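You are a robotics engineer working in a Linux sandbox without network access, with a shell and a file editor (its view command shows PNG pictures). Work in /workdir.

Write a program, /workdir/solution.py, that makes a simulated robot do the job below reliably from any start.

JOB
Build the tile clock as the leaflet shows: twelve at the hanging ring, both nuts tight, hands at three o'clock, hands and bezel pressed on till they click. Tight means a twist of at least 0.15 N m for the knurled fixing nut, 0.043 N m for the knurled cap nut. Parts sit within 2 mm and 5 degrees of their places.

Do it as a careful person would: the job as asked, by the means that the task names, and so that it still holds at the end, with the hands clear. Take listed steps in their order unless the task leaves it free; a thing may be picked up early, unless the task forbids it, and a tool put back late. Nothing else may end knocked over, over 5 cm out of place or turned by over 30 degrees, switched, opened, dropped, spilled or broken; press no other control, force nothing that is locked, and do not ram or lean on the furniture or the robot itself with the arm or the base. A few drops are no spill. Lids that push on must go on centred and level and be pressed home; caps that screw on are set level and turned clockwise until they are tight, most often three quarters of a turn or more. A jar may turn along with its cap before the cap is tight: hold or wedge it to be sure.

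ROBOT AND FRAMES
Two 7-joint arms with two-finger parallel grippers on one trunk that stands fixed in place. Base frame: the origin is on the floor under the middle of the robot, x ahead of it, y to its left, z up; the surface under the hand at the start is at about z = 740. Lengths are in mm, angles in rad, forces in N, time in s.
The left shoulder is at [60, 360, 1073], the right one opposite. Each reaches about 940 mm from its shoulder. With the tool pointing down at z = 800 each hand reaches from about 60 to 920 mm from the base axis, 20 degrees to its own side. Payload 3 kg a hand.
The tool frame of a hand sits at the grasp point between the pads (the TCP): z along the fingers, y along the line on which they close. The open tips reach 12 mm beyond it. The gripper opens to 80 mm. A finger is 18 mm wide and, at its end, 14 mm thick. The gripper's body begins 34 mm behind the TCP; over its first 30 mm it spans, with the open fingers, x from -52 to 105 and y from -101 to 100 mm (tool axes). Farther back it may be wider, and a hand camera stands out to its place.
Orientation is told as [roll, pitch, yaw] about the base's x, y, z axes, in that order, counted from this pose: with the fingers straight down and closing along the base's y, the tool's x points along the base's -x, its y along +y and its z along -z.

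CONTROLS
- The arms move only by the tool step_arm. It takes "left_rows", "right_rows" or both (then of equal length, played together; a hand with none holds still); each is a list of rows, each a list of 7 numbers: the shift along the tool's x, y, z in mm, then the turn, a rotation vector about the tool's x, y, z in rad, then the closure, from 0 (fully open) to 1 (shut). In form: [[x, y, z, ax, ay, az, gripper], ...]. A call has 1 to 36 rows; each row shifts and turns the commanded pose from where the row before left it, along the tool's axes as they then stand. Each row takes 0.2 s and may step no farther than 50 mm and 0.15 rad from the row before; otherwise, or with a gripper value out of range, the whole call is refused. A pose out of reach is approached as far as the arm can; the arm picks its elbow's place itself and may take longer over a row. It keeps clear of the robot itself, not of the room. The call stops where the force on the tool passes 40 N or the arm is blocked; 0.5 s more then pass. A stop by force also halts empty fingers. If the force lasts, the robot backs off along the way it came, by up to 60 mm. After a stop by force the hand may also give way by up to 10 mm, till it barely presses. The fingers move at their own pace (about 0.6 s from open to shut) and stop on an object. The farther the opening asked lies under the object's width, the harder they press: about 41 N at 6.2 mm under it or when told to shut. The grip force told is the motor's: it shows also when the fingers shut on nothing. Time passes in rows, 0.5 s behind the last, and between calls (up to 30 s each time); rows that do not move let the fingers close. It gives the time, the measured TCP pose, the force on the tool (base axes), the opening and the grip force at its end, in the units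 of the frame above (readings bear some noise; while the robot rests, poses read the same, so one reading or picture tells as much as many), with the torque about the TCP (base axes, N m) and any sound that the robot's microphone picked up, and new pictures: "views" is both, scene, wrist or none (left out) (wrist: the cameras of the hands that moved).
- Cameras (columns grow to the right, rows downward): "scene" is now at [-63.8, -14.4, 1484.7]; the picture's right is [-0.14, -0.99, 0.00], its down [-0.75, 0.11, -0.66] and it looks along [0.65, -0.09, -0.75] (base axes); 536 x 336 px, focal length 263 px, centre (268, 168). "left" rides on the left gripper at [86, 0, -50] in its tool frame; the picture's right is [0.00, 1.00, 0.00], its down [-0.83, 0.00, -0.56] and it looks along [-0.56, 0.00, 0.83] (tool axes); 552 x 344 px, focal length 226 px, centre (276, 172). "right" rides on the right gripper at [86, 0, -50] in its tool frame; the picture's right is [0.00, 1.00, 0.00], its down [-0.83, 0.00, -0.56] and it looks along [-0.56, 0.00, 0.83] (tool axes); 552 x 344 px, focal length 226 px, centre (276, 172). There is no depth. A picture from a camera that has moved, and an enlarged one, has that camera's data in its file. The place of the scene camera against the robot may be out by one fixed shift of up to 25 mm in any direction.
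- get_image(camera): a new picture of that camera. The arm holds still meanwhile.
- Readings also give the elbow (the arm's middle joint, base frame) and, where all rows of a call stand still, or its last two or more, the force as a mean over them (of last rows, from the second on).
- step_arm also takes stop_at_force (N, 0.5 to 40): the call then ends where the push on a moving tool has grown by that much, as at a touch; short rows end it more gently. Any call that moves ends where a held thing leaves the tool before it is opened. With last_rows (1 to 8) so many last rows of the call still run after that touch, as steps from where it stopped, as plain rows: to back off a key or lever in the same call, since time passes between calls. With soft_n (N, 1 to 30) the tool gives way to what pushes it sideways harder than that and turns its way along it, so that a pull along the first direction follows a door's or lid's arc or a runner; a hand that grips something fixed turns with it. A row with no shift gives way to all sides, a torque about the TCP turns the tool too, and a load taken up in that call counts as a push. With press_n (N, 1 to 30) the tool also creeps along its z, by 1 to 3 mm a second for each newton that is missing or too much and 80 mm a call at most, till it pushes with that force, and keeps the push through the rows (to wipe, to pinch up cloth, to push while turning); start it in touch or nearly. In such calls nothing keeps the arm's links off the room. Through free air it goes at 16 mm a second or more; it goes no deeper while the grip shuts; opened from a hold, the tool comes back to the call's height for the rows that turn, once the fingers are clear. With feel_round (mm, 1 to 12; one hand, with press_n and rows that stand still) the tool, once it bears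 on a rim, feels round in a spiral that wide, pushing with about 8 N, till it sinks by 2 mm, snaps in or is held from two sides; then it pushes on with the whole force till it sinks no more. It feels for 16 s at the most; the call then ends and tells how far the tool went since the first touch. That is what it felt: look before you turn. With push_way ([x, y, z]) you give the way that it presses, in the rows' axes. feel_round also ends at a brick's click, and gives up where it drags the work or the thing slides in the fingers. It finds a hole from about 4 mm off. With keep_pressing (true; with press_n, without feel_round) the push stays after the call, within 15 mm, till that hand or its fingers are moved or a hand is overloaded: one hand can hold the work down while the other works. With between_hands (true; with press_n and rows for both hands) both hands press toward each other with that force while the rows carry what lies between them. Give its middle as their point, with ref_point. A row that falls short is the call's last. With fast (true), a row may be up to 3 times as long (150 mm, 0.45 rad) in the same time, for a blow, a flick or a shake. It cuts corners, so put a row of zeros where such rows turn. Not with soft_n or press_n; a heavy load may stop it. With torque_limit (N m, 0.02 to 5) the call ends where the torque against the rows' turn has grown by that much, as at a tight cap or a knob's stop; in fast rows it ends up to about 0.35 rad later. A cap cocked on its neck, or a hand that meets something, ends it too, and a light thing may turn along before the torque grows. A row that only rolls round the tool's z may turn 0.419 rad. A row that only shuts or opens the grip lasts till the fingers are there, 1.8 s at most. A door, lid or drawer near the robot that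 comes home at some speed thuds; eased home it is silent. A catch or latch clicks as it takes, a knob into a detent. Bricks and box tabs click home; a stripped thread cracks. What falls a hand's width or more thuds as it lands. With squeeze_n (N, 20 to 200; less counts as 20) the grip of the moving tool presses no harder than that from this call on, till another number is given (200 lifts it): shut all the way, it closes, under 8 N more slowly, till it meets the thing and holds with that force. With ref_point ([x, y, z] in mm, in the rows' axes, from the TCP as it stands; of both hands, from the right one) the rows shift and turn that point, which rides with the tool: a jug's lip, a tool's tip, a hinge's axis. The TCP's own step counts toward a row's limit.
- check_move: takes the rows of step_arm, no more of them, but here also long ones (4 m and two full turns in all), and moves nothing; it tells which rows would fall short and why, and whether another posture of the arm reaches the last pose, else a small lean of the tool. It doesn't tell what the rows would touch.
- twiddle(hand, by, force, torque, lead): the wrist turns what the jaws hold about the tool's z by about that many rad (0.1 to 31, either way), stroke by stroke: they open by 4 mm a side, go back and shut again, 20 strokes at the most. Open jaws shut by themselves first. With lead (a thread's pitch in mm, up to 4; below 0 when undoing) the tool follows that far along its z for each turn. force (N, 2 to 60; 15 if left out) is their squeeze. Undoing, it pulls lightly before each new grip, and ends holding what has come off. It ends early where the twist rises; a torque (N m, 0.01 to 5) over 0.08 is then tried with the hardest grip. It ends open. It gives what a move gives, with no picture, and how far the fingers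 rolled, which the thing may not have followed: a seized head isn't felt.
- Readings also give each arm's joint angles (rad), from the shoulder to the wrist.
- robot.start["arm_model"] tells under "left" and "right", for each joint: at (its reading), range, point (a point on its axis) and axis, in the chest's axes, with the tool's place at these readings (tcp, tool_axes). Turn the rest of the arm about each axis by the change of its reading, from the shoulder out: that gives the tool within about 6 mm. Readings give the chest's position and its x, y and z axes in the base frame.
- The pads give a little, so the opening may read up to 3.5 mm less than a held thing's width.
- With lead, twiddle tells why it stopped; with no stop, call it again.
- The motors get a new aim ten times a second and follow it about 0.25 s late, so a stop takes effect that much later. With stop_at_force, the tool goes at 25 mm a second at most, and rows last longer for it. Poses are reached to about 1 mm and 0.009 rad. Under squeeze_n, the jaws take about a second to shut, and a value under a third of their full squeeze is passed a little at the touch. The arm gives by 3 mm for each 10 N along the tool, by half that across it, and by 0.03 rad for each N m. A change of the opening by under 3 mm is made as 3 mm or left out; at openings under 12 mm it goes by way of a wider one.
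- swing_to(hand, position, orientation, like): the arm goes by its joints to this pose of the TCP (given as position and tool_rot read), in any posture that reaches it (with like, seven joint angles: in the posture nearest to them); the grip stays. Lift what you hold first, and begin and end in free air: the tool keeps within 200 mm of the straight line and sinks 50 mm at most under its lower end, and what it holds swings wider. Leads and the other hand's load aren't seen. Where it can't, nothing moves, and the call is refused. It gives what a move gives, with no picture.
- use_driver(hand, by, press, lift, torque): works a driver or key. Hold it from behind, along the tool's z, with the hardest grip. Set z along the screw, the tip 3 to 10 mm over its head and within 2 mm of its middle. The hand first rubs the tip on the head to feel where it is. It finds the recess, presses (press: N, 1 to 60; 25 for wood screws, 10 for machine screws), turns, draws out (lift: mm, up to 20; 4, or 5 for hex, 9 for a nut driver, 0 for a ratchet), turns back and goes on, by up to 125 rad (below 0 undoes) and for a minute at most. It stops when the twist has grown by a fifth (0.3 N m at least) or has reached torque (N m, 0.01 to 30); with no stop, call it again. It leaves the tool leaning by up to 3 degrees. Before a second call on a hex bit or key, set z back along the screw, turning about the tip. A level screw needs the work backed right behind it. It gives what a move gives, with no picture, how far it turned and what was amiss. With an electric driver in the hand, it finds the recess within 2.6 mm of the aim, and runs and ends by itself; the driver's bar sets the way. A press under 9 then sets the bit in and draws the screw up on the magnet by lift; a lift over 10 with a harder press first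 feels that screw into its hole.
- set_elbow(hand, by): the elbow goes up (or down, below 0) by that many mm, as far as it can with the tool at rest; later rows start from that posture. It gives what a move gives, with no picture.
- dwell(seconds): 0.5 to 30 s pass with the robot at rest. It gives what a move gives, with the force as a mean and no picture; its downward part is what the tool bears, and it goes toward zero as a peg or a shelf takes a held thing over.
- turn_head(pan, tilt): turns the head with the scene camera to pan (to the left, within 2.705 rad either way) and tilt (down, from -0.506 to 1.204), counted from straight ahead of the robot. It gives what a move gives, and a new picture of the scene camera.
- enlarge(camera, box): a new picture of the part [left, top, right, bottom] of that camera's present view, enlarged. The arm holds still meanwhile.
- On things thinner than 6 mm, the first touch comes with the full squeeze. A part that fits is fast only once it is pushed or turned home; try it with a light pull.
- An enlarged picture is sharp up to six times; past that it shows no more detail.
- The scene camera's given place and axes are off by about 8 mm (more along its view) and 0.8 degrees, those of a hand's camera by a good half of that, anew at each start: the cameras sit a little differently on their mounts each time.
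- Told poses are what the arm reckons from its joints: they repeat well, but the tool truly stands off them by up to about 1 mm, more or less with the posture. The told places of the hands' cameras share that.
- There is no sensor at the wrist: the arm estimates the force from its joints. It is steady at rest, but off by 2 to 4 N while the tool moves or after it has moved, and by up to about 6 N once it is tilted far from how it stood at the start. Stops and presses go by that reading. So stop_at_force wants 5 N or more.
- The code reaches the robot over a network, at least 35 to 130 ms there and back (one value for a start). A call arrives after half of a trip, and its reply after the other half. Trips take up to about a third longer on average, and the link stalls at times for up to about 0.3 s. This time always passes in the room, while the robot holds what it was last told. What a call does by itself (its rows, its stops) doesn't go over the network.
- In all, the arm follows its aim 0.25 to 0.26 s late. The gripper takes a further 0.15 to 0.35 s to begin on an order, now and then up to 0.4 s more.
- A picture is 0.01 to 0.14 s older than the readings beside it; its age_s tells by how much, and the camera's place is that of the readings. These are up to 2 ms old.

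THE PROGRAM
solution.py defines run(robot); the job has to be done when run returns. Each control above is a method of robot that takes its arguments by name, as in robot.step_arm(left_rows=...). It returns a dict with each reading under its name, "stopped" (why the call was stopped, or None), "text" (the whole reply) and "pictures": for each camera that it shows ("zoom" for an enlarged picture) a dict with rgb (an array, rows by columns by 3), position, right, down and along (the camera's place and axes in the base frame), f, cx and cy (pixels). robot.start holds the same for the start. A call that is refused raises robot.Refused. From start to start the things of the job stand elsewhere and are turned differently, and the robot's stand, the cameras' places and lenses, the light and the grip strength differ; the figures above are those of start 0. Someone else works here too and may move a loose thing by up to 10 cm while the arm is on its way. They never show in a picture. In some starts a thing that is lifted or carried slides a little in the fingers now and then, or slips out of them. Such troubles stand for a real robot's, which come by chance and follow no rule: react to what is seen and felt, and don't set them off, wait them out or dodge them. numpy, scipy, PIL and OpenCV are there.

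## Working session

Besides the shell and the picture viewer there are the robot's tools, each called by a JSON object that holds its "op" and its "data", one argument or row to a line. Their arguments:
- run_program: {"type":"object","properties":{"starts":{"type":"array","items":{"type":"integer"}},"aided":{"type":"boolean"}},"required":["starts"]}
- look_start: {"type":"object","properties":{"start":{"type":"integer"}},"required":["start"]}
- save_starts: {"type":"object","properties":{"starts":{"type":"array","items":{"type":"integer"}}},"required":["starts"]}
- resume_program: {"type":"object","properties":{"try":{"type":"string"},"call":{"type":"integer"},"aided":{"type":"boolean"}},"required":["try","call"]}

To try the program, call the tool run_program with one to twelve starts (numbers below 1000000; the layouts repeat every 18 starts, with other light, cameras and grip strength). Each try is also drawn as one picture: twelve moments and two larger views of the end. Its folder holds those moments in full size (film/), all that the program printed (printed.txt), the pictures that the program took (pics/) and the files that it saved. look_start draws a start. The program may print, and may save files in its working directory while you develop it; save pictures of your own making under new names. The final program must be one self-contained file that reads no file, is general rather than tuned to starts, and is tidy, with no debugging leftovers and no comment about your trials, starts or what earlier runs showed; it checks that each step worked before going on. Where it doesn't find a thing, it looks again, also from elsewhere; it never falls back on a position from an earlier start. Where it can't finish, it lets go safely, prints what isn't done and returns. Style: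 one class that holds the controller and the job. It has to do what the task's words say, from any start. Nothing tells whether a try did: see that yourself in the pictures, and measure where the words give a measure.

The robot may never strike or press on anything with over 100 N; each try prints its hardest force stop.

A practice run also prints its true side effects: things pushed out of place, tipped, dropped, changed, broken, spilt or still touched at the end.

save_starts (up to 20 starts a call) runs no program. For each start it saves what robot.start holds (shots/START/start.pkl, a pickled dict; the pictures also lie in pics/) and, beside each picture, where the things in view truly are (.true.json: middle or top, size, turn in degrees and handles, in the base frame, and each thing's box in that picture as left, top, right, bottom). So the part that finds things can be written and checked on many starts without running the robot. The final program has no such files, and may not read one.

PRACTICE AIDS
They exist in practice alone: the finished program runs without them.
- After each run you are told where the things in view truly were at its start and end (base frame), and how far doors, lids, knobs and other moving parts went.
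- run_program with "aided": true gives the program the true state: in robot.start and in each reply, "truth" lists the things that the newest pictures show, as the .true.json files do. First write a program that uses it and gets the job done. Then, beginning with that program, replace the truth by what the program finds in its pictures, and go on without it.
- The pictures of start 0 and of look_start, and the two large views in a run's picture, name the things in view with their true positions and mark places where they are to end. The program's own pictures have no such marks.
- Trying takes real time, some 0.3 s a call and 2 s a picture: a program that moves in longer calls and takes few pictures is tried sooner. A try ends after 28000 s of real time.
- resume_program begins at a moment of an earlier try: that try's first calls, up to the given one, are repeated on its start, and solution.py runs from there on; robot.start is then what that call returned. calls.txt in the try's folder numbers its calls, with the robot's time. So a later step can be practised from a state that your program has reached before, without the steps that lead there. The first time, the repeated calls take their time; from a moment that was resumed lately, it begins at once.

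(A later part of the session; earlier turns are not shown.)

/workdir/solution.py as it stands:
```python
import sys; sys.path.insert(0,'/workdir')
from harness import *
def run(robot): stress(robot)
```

View /workdir/tmp/a.png

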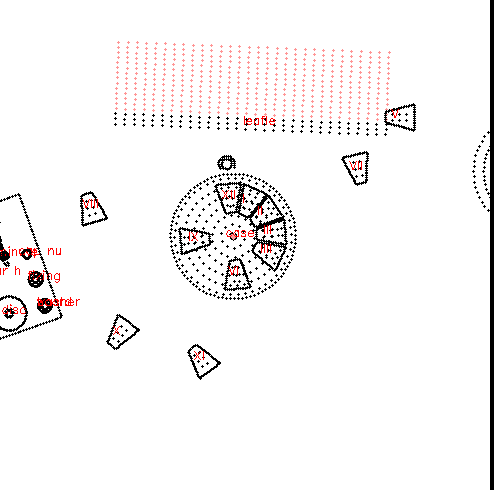

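```bash
cd /workdir; wc -l clock.py harness.py solution.py; ls; ls tmp | head -100
```

```text
 1275 clock.py
  126 harness.py
    3 solution.py
 1404 total
__pycache__
clock.py
dev.py
edit.py
exp.py
harness.py
pics
runs
shots
solution.py
start0
tmp
vis.py
__pycache__
a.png
b.png
body.py
bs.sh
c.png
cal1.py
cal2.py
cal3.py
calR.npy
calR.pkl
clock_c7a.py
clock_v0.py
clock_v1.py
clock_v4.py
e.py
fk.py
head.py
k.py
lay.png
lay.py
lg.sh
m1.py
m10.py
m2.py
m3.py
m4.py
m5.py
m6.py
m7.py
m8.py
m9.py
measures.pkl
mont.py
mont0.png
mont1.png
mounts.pkl
ms.py
o.py
ov.py
pl.py
prof.npy
q.py
reach.py
rs.sh
s1.py
s2.py
s3.py
s4.py
s5.py
seg.sh
st.sh
sv.py
t1.py
t2.py
t3.py
t4.py
t5.py
t6.py
t7.py
t8.py
t9.py
tile.py
tl.sh
w.py
x.py
```

```bash
cd /workdir; sed -n 1,420p clock.py
```

```text
"""Builds the tile clock with two arms, guided by the hand cameras. Lengths in mm, angles in rad.

Every thing has a frame: a part's lies in the middle of its underside, the case's on the dial at the
spindle with x toward the hanging ring. Things are found by fitting their known edges to pictures.
"""
from itertools import product
from types import SimpleNamespace

import cv2
import numpy as np
from numpy.linalg import inv, norm
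from scipy.ndimage import gaussian_filter, map_coordinates, maximum_filter
from scipy.optimize import least_squares
from scipy.spatial import cKDTree
from scipy.spatial.transform import Rotation

HANDS = ("left", "right")
SIDE = {"left": 1.0, "right": -1.0}
OTHER = {"left": "right", "right": "left"}
FINGERS_DOWN = np.diag([-1.0, 1.0, -1.0, 1.0])
FINGERTIP = 12.0
CAMERA_MOUNT = np.array([[0, -0.8268, -0.5625, 86], [1, 0, 0, 0], [0, -0.5625, 0.8268, -50], [0, 0, 0, 1]])
GREY, BRASS, WARMTH = np.array([[[0.33, 0.34, 0.33]], [[0.6, 0.4, 0]], [[1, 0, -1]]])
COLOUR = np.eye(3)

HOUR = np.pi / 6
DIAL_HEIGHT = 24.0
SPINDLE_HEIGHT = 37.0
THREAD_HEIGHT = 20.0
TILE_HEIGHT = 9.93
NUMERALS = ("XII", "I", "II", "III", "IIII", "V", "VI", "VII", "VIII", "IX", "X", "XI")
STEPS = ("XII", "III", "VI", "IX", "I", "II", "IIII", "V", "VII", "VIII", "X", "XI",
         "disc", "washer", "fixing nut", "bezel", "hour hand", "minute hand", "cap nut")
# For each letter: the width of its cell, and each stroke's place at the top, place at the foot and width.
LETTERS = {"I": (4.4, [(0, 0, 2.5)]),
           "V": (11.0, [(-3.6, 0, 2.5), (3.8, 0, 1.4)]),
           "X": (11.0, [(-3.6, 3.6, 2.5), (3.8, -3.8, 1.4)])}


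# -------------------------------------------------------------------- frames

def frame(x=0.0, y=0.0, z=0.0, yaw=0.0):
    c, s = np.cos(yaw), np.sin(yaw)
    return np.array([[c, -s, 0, x], [s, c, 0, y], [0, 0, 1, z], [0, 0, 0, 1]], float)


def twist(six):
    """The frame for a shift and a rotation vector."""
    pose = frame(*six[:3])
    pose[:3, :3] = Rotation.from_rotvec(six[3:]).as_matrix()
    return pose


def untwist(pose):
    return np.r_[pose[:3, 3], Rotation.from_matrix(pose[:3, :3]).as_rotvec()]


def carry(pose, points):
    return np.asarray(points, float) @ pose[:3, :3].T + pose[:3, 3]


def wrap(angle):
    return (angle + np.pi) % (2 * np.pi) - np.pi


def heading(pose):
    return np.arctan2(-pose[0, 1], pose[1, 1])


def turns(count):
    return np.arange(count) * 2 * np.pi / count


def upright(x, y, z, yaw=0.0, lean=0.0):
    """A tool pose; a positive lean points the fingers away from the camera's side."""
    return frame(x, y, z, yaw) @ FINGERS_DOWN @ twist([0, 0, 0, 0, -lean, 0])


def at_height(pose, z):
    return frame(z=z - pose[2, 3]) @ pose


def level(pose):
    return frame(*pose[:3, 3], heading(pose))


def tilt(pose):
    return np.arccos(min(abs(pose[2, 2]), 1))


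def resting(pose):
    """A measured pose, made level unless the thing clearly lies aslant."""
    return level(pose) if tilt(pose) < 0.05 else pose


def apart(a, b):
    return norm(a[:2, 3] - b[:2, 3])


def surest(fits, margin=0.0):
    """Of some fits, each a share of agreeing edges and a pose, the first that is within a margin of the best."""
    fits = list(fits)
    best = max(share for share, _ in fits)
    return next(fit for fit in fits if fit[0] >= best - margin)


def grid(xs, ys, zs):
    return np.array(list(product(xs, ys, zs)), float)


# -------------------------------------------------------------------- shapes

def line_edges(a, b, z, spacing, drop=0.0):
    """Edges are rows of point, normal toward the darker side, tangent and depth of the wall below."""
    a, b = np.asarray(a, float), np.asarray(b, float)
    length = norm(b - a)
    dx, dy = (b - a) / length
    inset = min(2 / length, 0.35)
    along = np.linspace(inset, 1 - inset, max(2, int(length / spacing)))
    return np.array([[*(a + t * (b - a)), z, dy, -dx, 0, dx, dy, 0, drop] for t in along])


def polygon_edges(corners, z, spacing, drop=0.0):
    """An anticlockwise polygon is bright inside, a clockwise one dark."""
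    return np.vstack([line_edges(a, b, z, spacing, drop) for a, b in zip(corners, np.roll(corners, -1, 0))])


def circle_edges(radius, z, drop=0.0, count=48, sign=1):
    c, s, o = np.cos(turns(count)), np.sin(turns(count)), np.zeros(count)
    return np.c_[radius * c, radius * s, o + z, sign * c, sign * s, o, -s, c, o, o + drop]


def moved(pose, edges):
    turn = pose[:3, :3].T
    return np.c_[carry(pose, edges[:, :3]), edges[:, 3:6] @ turn, edges[:, 6:9] @ turn, edges[:, 9]]


def wedge(inner, outer, gap):
    """Corners of one hour's sector between two distances from the spindle, a gap short of its borders."""
    near, far = np.array([inner, outer]) * np.tan(HOUR / 2) - gap / np.cos(HOUR / 2)
    return np.array([[inner, -near], [outer, -far], [outer, far], [inner, near]]) - [65, 0]


def strokes(numeral):
    """The raised strokes of a numeral as clockwise polygons."""
    left = sum(LETTERS[letter][0] for letter in numeral) / 2
    for letter in numeral:
        cell, bars = LETTERS[letter]
        for top, foot, width in bars:
            top, foot, half = left - cell / 2 - top, left - cell / 2 - foot, width / 2
            yield np.array([[-3, foot + half], [18, top + half], [18, top - half], [-3, foot - half]], np.float32)
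        left -= cell


def inked(numeral, points):
    return np.any([[cv2.pointPolygonTest(stroke, point, True) > -0.1 for point in points[:, :2].tolist()]
                   for stroke in strokes(numeral)], axis=0)


def numeral_edges(numeral):
    edges = np.vstack([polygon_edges(stroke, TILE_HEIGHT, 3.5, -0.55) for stroke in strokes(numeral)])
    return edges[~inked(numeral, edges[:, :2] - 1.2 * edges[:, 3:5])]


def pointer_edges(bore, *half_outline):
    """The edges of a clock hand from the radius of its bore and one side of its blade, tail first."""
    side = np.array(half_outline, float)
    blade = polygon_edges(np.vstack([side * [1, -1], side[-2::-1]]), 1.5, 2.5, 1.5)
    hub = circle_edges(7.5, 5, 5)
    return [blade[np.abs(blade[:, 0]) > 12], hub[np.abs(hub[:, 1]) > 3], circle_edges(bore, 5, 0, 20, -1)]


def thing(edges, colour, yaws, body=None, grain=3.0, **more):
    """How a thing looks, the turns in which it is sought, and the points of its body that the hands must miss."""
    return SimpleNamespace(edges=edges, colour=colour, yaws=np.array(yaws, float), round=len(yaws) == 1,
                           body=edges[:, :3] if body is None else body, grain=grain, **more)


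def tile(hour):
    numeral = numeral_edges(NUMERALS[hour])
    return thing(np.vstack([TILE_FACE, polygon_edges(TILE, TILE_HEIGHT, 3, TILE_HEIGHT), numeral]), GREY, turns(36),
                 np.vstack([TILE_FACE[:, :3], grid((-12, 0, 12), (-5, 5), (TILE_HEIGHT,))]), marks=numeral,
                 handle=(3, 0, TILE_HEIGHT), ink=inked(NUMERALS[hour], FACE_POINTS), rise=10,
                 seat=frame(yaw=-hour * HOUR) @ frame(65, 0, -4), entry=4, catch=0, drop=1.7, width=50,
                 grips=[upright(0, aside, FINGERTIP + tips, yaw) for aside, tips in ((0, 5), (7, 5), (-7, 5), (0, 7.3))
                        for yaw in (-np.pi / 2, np.pi / 2)])


def spindle_part(edges, rest, seat, catch, width, top, tips, hour=None, **more):
    """A part that rests on the board and goes over the spindle, where it catches some way above its seat.

    tips is the fingertips' height over its underside.
    """
    mouth = THREAD_HEIGHT if seat < THREAD_HEIGHT else SPINDLE_HEIGHT
    return thing(np.vstack(edges), COLOUR, [0] if hour is None else turns(90), grain=1.2, rest=frame(*rest),
                 seat=frame(z=seat, yaw=-(hour or 0) * HOUR), entry=mouth - seat, catch=catch,
                 drop=catch + 1.7 if catch else 6, width=width, rise=16, top=top, handle=(0, 0, top),
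                 grips=[upright(0, 0, FINGERTIP + tips, yaw) for yaw in turns(12 if hour is None else 2)], **more)


def tint(radius, z, least, most):
    """A circle on a part's top, and the range of its colour from blue (-1) to brass (1)."""
    return SimpleNamespace(points=circle_edges(radius, z)[:, :3], least=least, most=most)


TILE = wedge(40.15, 89.83, 1.75)
TILE_FACE = polygon_edges(TILE, TILE_HEIGHT, 3)
FACE_POINTS = grid(np.arange(-2, 17, 0.5), np.arange(-13, 13.1, 0.5), (TILE_HEIGHT + 0.3,))
POCKET = moved(frame(65), polygon_edges(wedge(39.2, 90.6, 1.0)[::-1], 0, 5))
POCKET[POCKET[:, 0] < 39.3, 2] = -0.3
RIM = circle_edges(99.35, 0.2, 0, 96)
RING = moved(frame(124.35, 0, -12.9), np.vstack([circle_edges(13.65, 0, 0, 24)[np.r_[:9, 16:24]],
                                                 circle_edges(8.6, 0, 0, 16, -1)]))
BEZEL_PIECES = [carry(frame(yaw=yaw), grid((84, 105), (-10, 10), (-3, 18))) for yaw in turns(36)]
SLOPE = np.array([[1, 0, 0.55, -8], [0, 1, 0, 0], [0, 0, 1, 0], [0, 0, 0, 1]])
THINGS = {
    "tile": thing(TILE_FACE, GREY, turns(36)),
    **{numeral: tile(hour) for hour, numeral in enumerate(NUMERALS)},
    "disc": spindle_part([circle_edges(29, 2.3, 2.3, 72), circle_edges(5.4, 8, 0, 16, -1)],
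                         (7.4, 62.1, 16), 0, 0, 24, 8, 3.2, tint=tint(20, 2.3, -1, 0)),
    "washer": spindle_part([circle_edges(11, 3), circle_edges(5.4, 3, 0, 24, -1)],
                           (0, 0, 17), 8, 0, 22, 3, -0.5, tint=tint(8.2, 3, -0.13, 0.22)),
    "fixing nut": spindle_part([circle_edges(11.7, 7), circle_edges(5, 7, 0, 24, -1)],
                               (48, 0.2, 14), 11, 9, 24, 7, 1.0, tint=tint(8.5, 7, 0.2, 1),
                               thread=SimpleNamespace(pitch=1.5, squeeze=20, torque=0.15, last_squeeze=40)),
    "hour hand": spindle_part(pointer_edges(2.9, (-16.7, 4.3), (-7.5, 2.6), (8, 2.3), (39.6, 1.7), (39.7, 4.8), (44.7, 6.5),
                                            (50.4, 2.3), (58.4, 0)), (83.6, 76.4, 18), 20, 1, 15, 5, 0.7, hour=3),
    "minute hand": spindle_part(pointer_edges(2, (-16.9, 3.5), (-7.5, 2.2), (8, 1.9), (70.1, 1.2), (70.2, 3), (73.3, 4),
                                              (77.7, 1.5), (83, 0)), (103.9, 38.5, 18), 25, 1, 15, 5, 0.7, hour=0),
    "cap nut": spindle_part([circle_edges(7, 9, 9)], (94, 0.4, 13.5), 30, 4.3, 14, 12, 2.5, tint=tint(4, 11, 0.2, 1),
                            thread=SimpleNamespace(pitch=0.7, squeeze=15, torque=0.06, last_squeeze=24)),
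    "bezel": thing(np.vstack([circle_edges(85.9, 10.7, 0, 144, -1), circle_edges(101.7, 14.7, 0, 72)]), WARMTH, [0],
                   np.vstack([circle_edges(r, 14, 0, 72)[:, :3] for r in (87, 104)]),
                   seat=frame(z=-4), entry=12, catch=1.2, drop=8.5, width=18, rise=14, top=17, handle=(-95, 0, 17),
                   grips=[frame(yaw=place) @ upright(95, 0, FINGERTIP + 4.5, yaw)
                          for place in turns(18) for yaw in (-np.pi / 2, np.pi / 2)]),
    "case": thing(RIM, BRASS, [0],
                  np.vstack([circle_edges(107, -4, 0, 96), RING, *[circle_edges(r, 0, 0, r // 2) for r in range(20, 101, 16)],
                             *[circle_edges(r, z, 0, 8) for r, z in ((5, 8), (5, 16), (3, 25), (2, SPINDLE_HEIGHT))]])[:, :3],
                  handle=(0, 0, 31)),
    "board": thing(polygon_edges([(-27.5, -21.3), (195, -21.3), (195, 101.8), (-27.5, 101.8)], 10, 5),
                   np.array([[1.0, 0, 0]]), np.linspace(-1.4, 1.4, 57), handle=(58, 36, 10)),
    "leaflet": thing(line_edges((0, 216), (0, -216), 0, 8), GREY, np.linspace(-0.4, 0.4, 21),
                     carry(SLOPE, grid((0,), np.arange(-232, 233, 16), np.arange(0, 270, 16))),
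                     zone=(frame(850, -50), (170, 150))),
    "wall": thing(line_edges((0, 200), (0, -200), 0, 8), GREY, np.linspace(-0.4, 0.4, 21),
                  grid((-5,), np.arange(-400, 401, 25), np.arange(20, 400, 40)), 6,
                  zone=(frame(600, 560, 0, np.pi / 2), (170, 0))),
}
ON_BOARD = [name for name in STEPS if hasattr(THINGS[name], "rest")]
POINTERS = ("hour hand", "minute hand")
PEGS = [carry(THINGS[name].rest, circle_edges(7, 0, 0, 8)[:, :3]) for name in ON_BOARD] + [
    carry(THINGS[name].rest, grid((x,), (-9, 0, 9), (0,))) for name, x in zip(POINTERS, (39, 57))]
THINGS["board"].body = np.vstack([THINGS["board"].body, *PEGS])

# Heights of the tool over the table: for carrying and close looks, and for looking over the whole table.
HOVER, OVERVIEW = 100.0, 340.0
ATTEMPTS = 10
STEEP = 0.32  # a hand that leans more than this comes too close to the table
PARKED = {"left": upright(420, 340, 1080), "right": upright(420, -500, 1080)}
STATIONS = (("left", 660, 230), ("left", 400, 230), ("right", 660, -280), ("right", 400, -280),
            ("right", 520, -480), ("right", 560, -60), ("left", 300, 60), ("left", 540, 300))
# Views of the dial for calibrating a camera: turn, lean, and how far the camera stands back and above.
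CALIBRATION = ((0, 0, 130, 200), (-1.9, 0, 120, 180), (1.2, 0, 120, 180),
               (1.2, 0.5, 180, 160), (0, -0.3, 60, 170), (0, 0, 110, 125))


class ClockBuilder:
    """A step that goes wrong raises RuntimeError; the part is then sought afresh and the step is tried again."""

    def __init__(self, robot):
        self.robot = robot
        self.now = robot.start
        self.lens = {hand: robot.start["pictures"][hand] for hand in HANDS}
        self.mount = {hand: CAMERA_MOUNT for hand in HANDS}
        self.closure = {hand: 0.0 for hand in HANDS}
        self.hand = "left"
        self.heights = {hand: 740.0 for hand in HANDS}
        self.surveyed = False
        self.snapped = False  # whether the part in work has been heard to snap home
        self.places = {}  # where each loose thing was last seen
        self.fitted = {}  # the parts that are in the clock, in the case's frame
        self.load = None  # the name of the part in the working hand
        self.held = None  # that part's pose in the tool's frame
        self.attempt = 0  # how often the step in work has gone wrong
        self.balked = []  # tool poses at which the part in work could not be gripped

    # ---------------------------------------------------------------- the arms

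    def act(self, control, **args):
        reply = getattr(self.robot, control)(**args)
        if "left_position" in reply:
            self.now = reply
        self.snapped |= any(word in str(reply.get("heard")) for word in ("snap", "click"))
        return reply

    def tool(self):
        pose = frame(*self.now[self.hand + "_position"])
        pose[:3, :3] = Rotation.from_euler("xyz", self.now[self.hand + "_tool_rot"]).as_matrix()
        return pose @ FINGERS_DOWN

    @property
    def table(self):
        """The table's height as the working arm reckons it."""
        return self.heights[self.hand]

    def opening(self):
        return self.now[self.hand + "_gripper_width"]

    @staticmethod
    def shoulder(hand):
        return np.array([60.0, 360.0 * SIDE[hand], 1073.0])

    def bearing(self, hand, pose):
        dx, dy = pose[:2, 3] - self.shoulder(hand)[:2]
        return np.arctan2(dy, dx)

    def wrist_turn(self, hand, pose):
        """How far the last joint stands from the middle of its range."""
        return wrap(heading(pose) - self.bearing(hand, pose) + SIDE[hand] * np.pi / 4)

    def reach(self, hand, pose):
        """How much farther the arm could stretch; the wrist joint sits on a circle behind the tool."""
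        axis = pose[:3, 2]
        way = self.shoulder(hand) - pose[:3, 3] + 220 * axis
        along = way @ axis
        return 706 - np.hypot(along, norm(way - along * axis) - 88)

    def everything(self):
        return {**self.places, **{name: self.places["case"] @ pose for name, pose in self.fitted.items()}}

    def obstacles(self, without=(), above=0.0):
        points = np.vstack([[[0, 0, 3000]]] + [carry(pose, THINGS[name].body)
                                               for name, pose in self.everything().items() if name not in without])
        return points[points[:, 2] > above]

    @staticmethod
    def clearance(pose, opening, obstacles, load=None):
        """The least distance of some points from the hand, taken as a few boxes, and from a load's points."""
        half = opening / 2
        boxes = np.array([[(-9, half, -10), (9, half + 14, FINGERTIP)], [(-11, half, -22), (11, half + 28, -10)],
                          [(-14, half, -34), (14, half + 60, -22)], [(-52, 0, -108), (30, 103, -34)],
                          [(30, 0, -100), (112, 20, -40)], [(-80, 0, -260), (80, 80, -108)]])
        points = carry(inv(pose), obstacles)
        mirrored = np.c_[points[:, 0], np.abs(points[:, 1]), points[:, 2]]
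        gaps = [np.maximum(low - mirrored, mirrored - high) for low, high in boxes]
        if load is not None:
            gaps.append(np.maximum(load.min(0) - points, points - load.max(0)))
        return norm(np.maximum(gaps, 0), axis=2).min()

    def strain(self, hand, pose, opening, obstacles):
        """Small for a comfortable pose; infinite for one out of reach or too close to something."""
        reach, wrist = self.reach(hand, pose), 2.75 - abs(self.wrist_turn(hand, pose))
        if reach <= 0 or wrist <= 0 or tilt(pose) > STEEP or apart(pose, PARKED[OTHER[hand]]) < 240:
            return np.inf
        room = self.clearance(pose, opening, obstacles) - 1.5
        if room <= 0:
            return np.inf
        balked = sum(apart(pose, other) < 8 and abs(np.sin(heading(pose) - heading(other))) < 0.6 for other in self.balked)
        return 30 / (reach + 5) + max(reach - 320, 0) / 40 + 0.5 / (wrist + 0.1) + 5 / (room + 1) + 4 * balked

    def between(self, start, goal, step):
        """Poses from start to goal that turn the way round which the wrist allows."""
        ends = []
        for pose in (start, goal):
            yaw = self.wrist_turn(self.hand, pose) + self.bearing(self.hand, pose) - SIDE[self.hand] * np.pi / 4
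            ends.append(np.r_[pose[:3, 3], yaw, untwist(inv(upright(0, 0, 0, yaw)) @ pose)[3:]])
        change = ends[1] - ends[0]
        count = int(max(norm(change[:3]) / step, norm(change[3:]) / 0.13)) + 1
        return [upright(*p[:4]) @ twist(np.r_[0, 0, 0, p[4:]]) for p in np.linspace(*ends, count + 1)[1:]]

    def play(self, steps, **options):
        rows = [[*map(float, step), self.closure[self.hand]] for step in steps]
        return self.act("step_arm", **{self.hand + "_rows": rows}, **options)["stopped"]

    def stay(self, count, **options):
        return self.play(np.zeros((count, 6)), **options)

    def move(self, *goals, step=45.0, **options):
        """Goes through the goals in straight lines; tells why it was stopped, if it was."""
        poses = [self.tool()]
        for goal in goals:
            poses += self.between(poses[-1], goal, step)
        for first in range(1, len(poses), 36):
            way = [self.tool()] + poses[first:first + 36]
            stopped = self.play([untwist(inv(a) @ b) for a, b in zip(way, way[1:])], **options)
            if stopped:
                return stopped
        return None

    def go(self, *goals, **options):
        stopped = self.move(*goals, **options)
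        if stopped or norm(self.tool()[:3, 3] - goals[-1][:3, 3]) > 20:
            raise RuntimeError(stopped or "the arm fell short")

    def off_table(self, pose):
        """A tool pose, raised if need be to where the fingertips just clear the table."""
        return at_height(pose, max(pose[2, 3], self.table + FINGERTIP + 0.8))

    def lower(self, goal):
        """Goes on gently until it is at the goal or touches something; tells how far short it ended."""
        self.move(self.off_table(goal), step=5, stop_at_force=7)
        return self.tool()[2, 3] - goal[2, 3]

    def sink(self, depth):
        """Goes straight down by as much, past light touches, until the load bears."""
        goal = frame(z=-depth) @ self.tool()
        for _ in range(3):
            before = self.tool()[2, 3]
            if self.lower(at_height(self.tool(), goal[2, 3])) < 2.5 or before - self.tool()[2, 3] < 0.6:
                return

    def rise(self):
        pose = self.tool()
        if pose[2, 3] < self.table + HOVER - 5:
            self.go(at_height(pose, self.table + HOVER), step=15)

    def settle(self, goal, point=(0, 0, 0)):
        """Nudges the tool until a point that rides with it stands where it would with the tool at the goal."""
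        for tolerance in (0.35, 0.4, 0.5, 0.6, 0.7):
```

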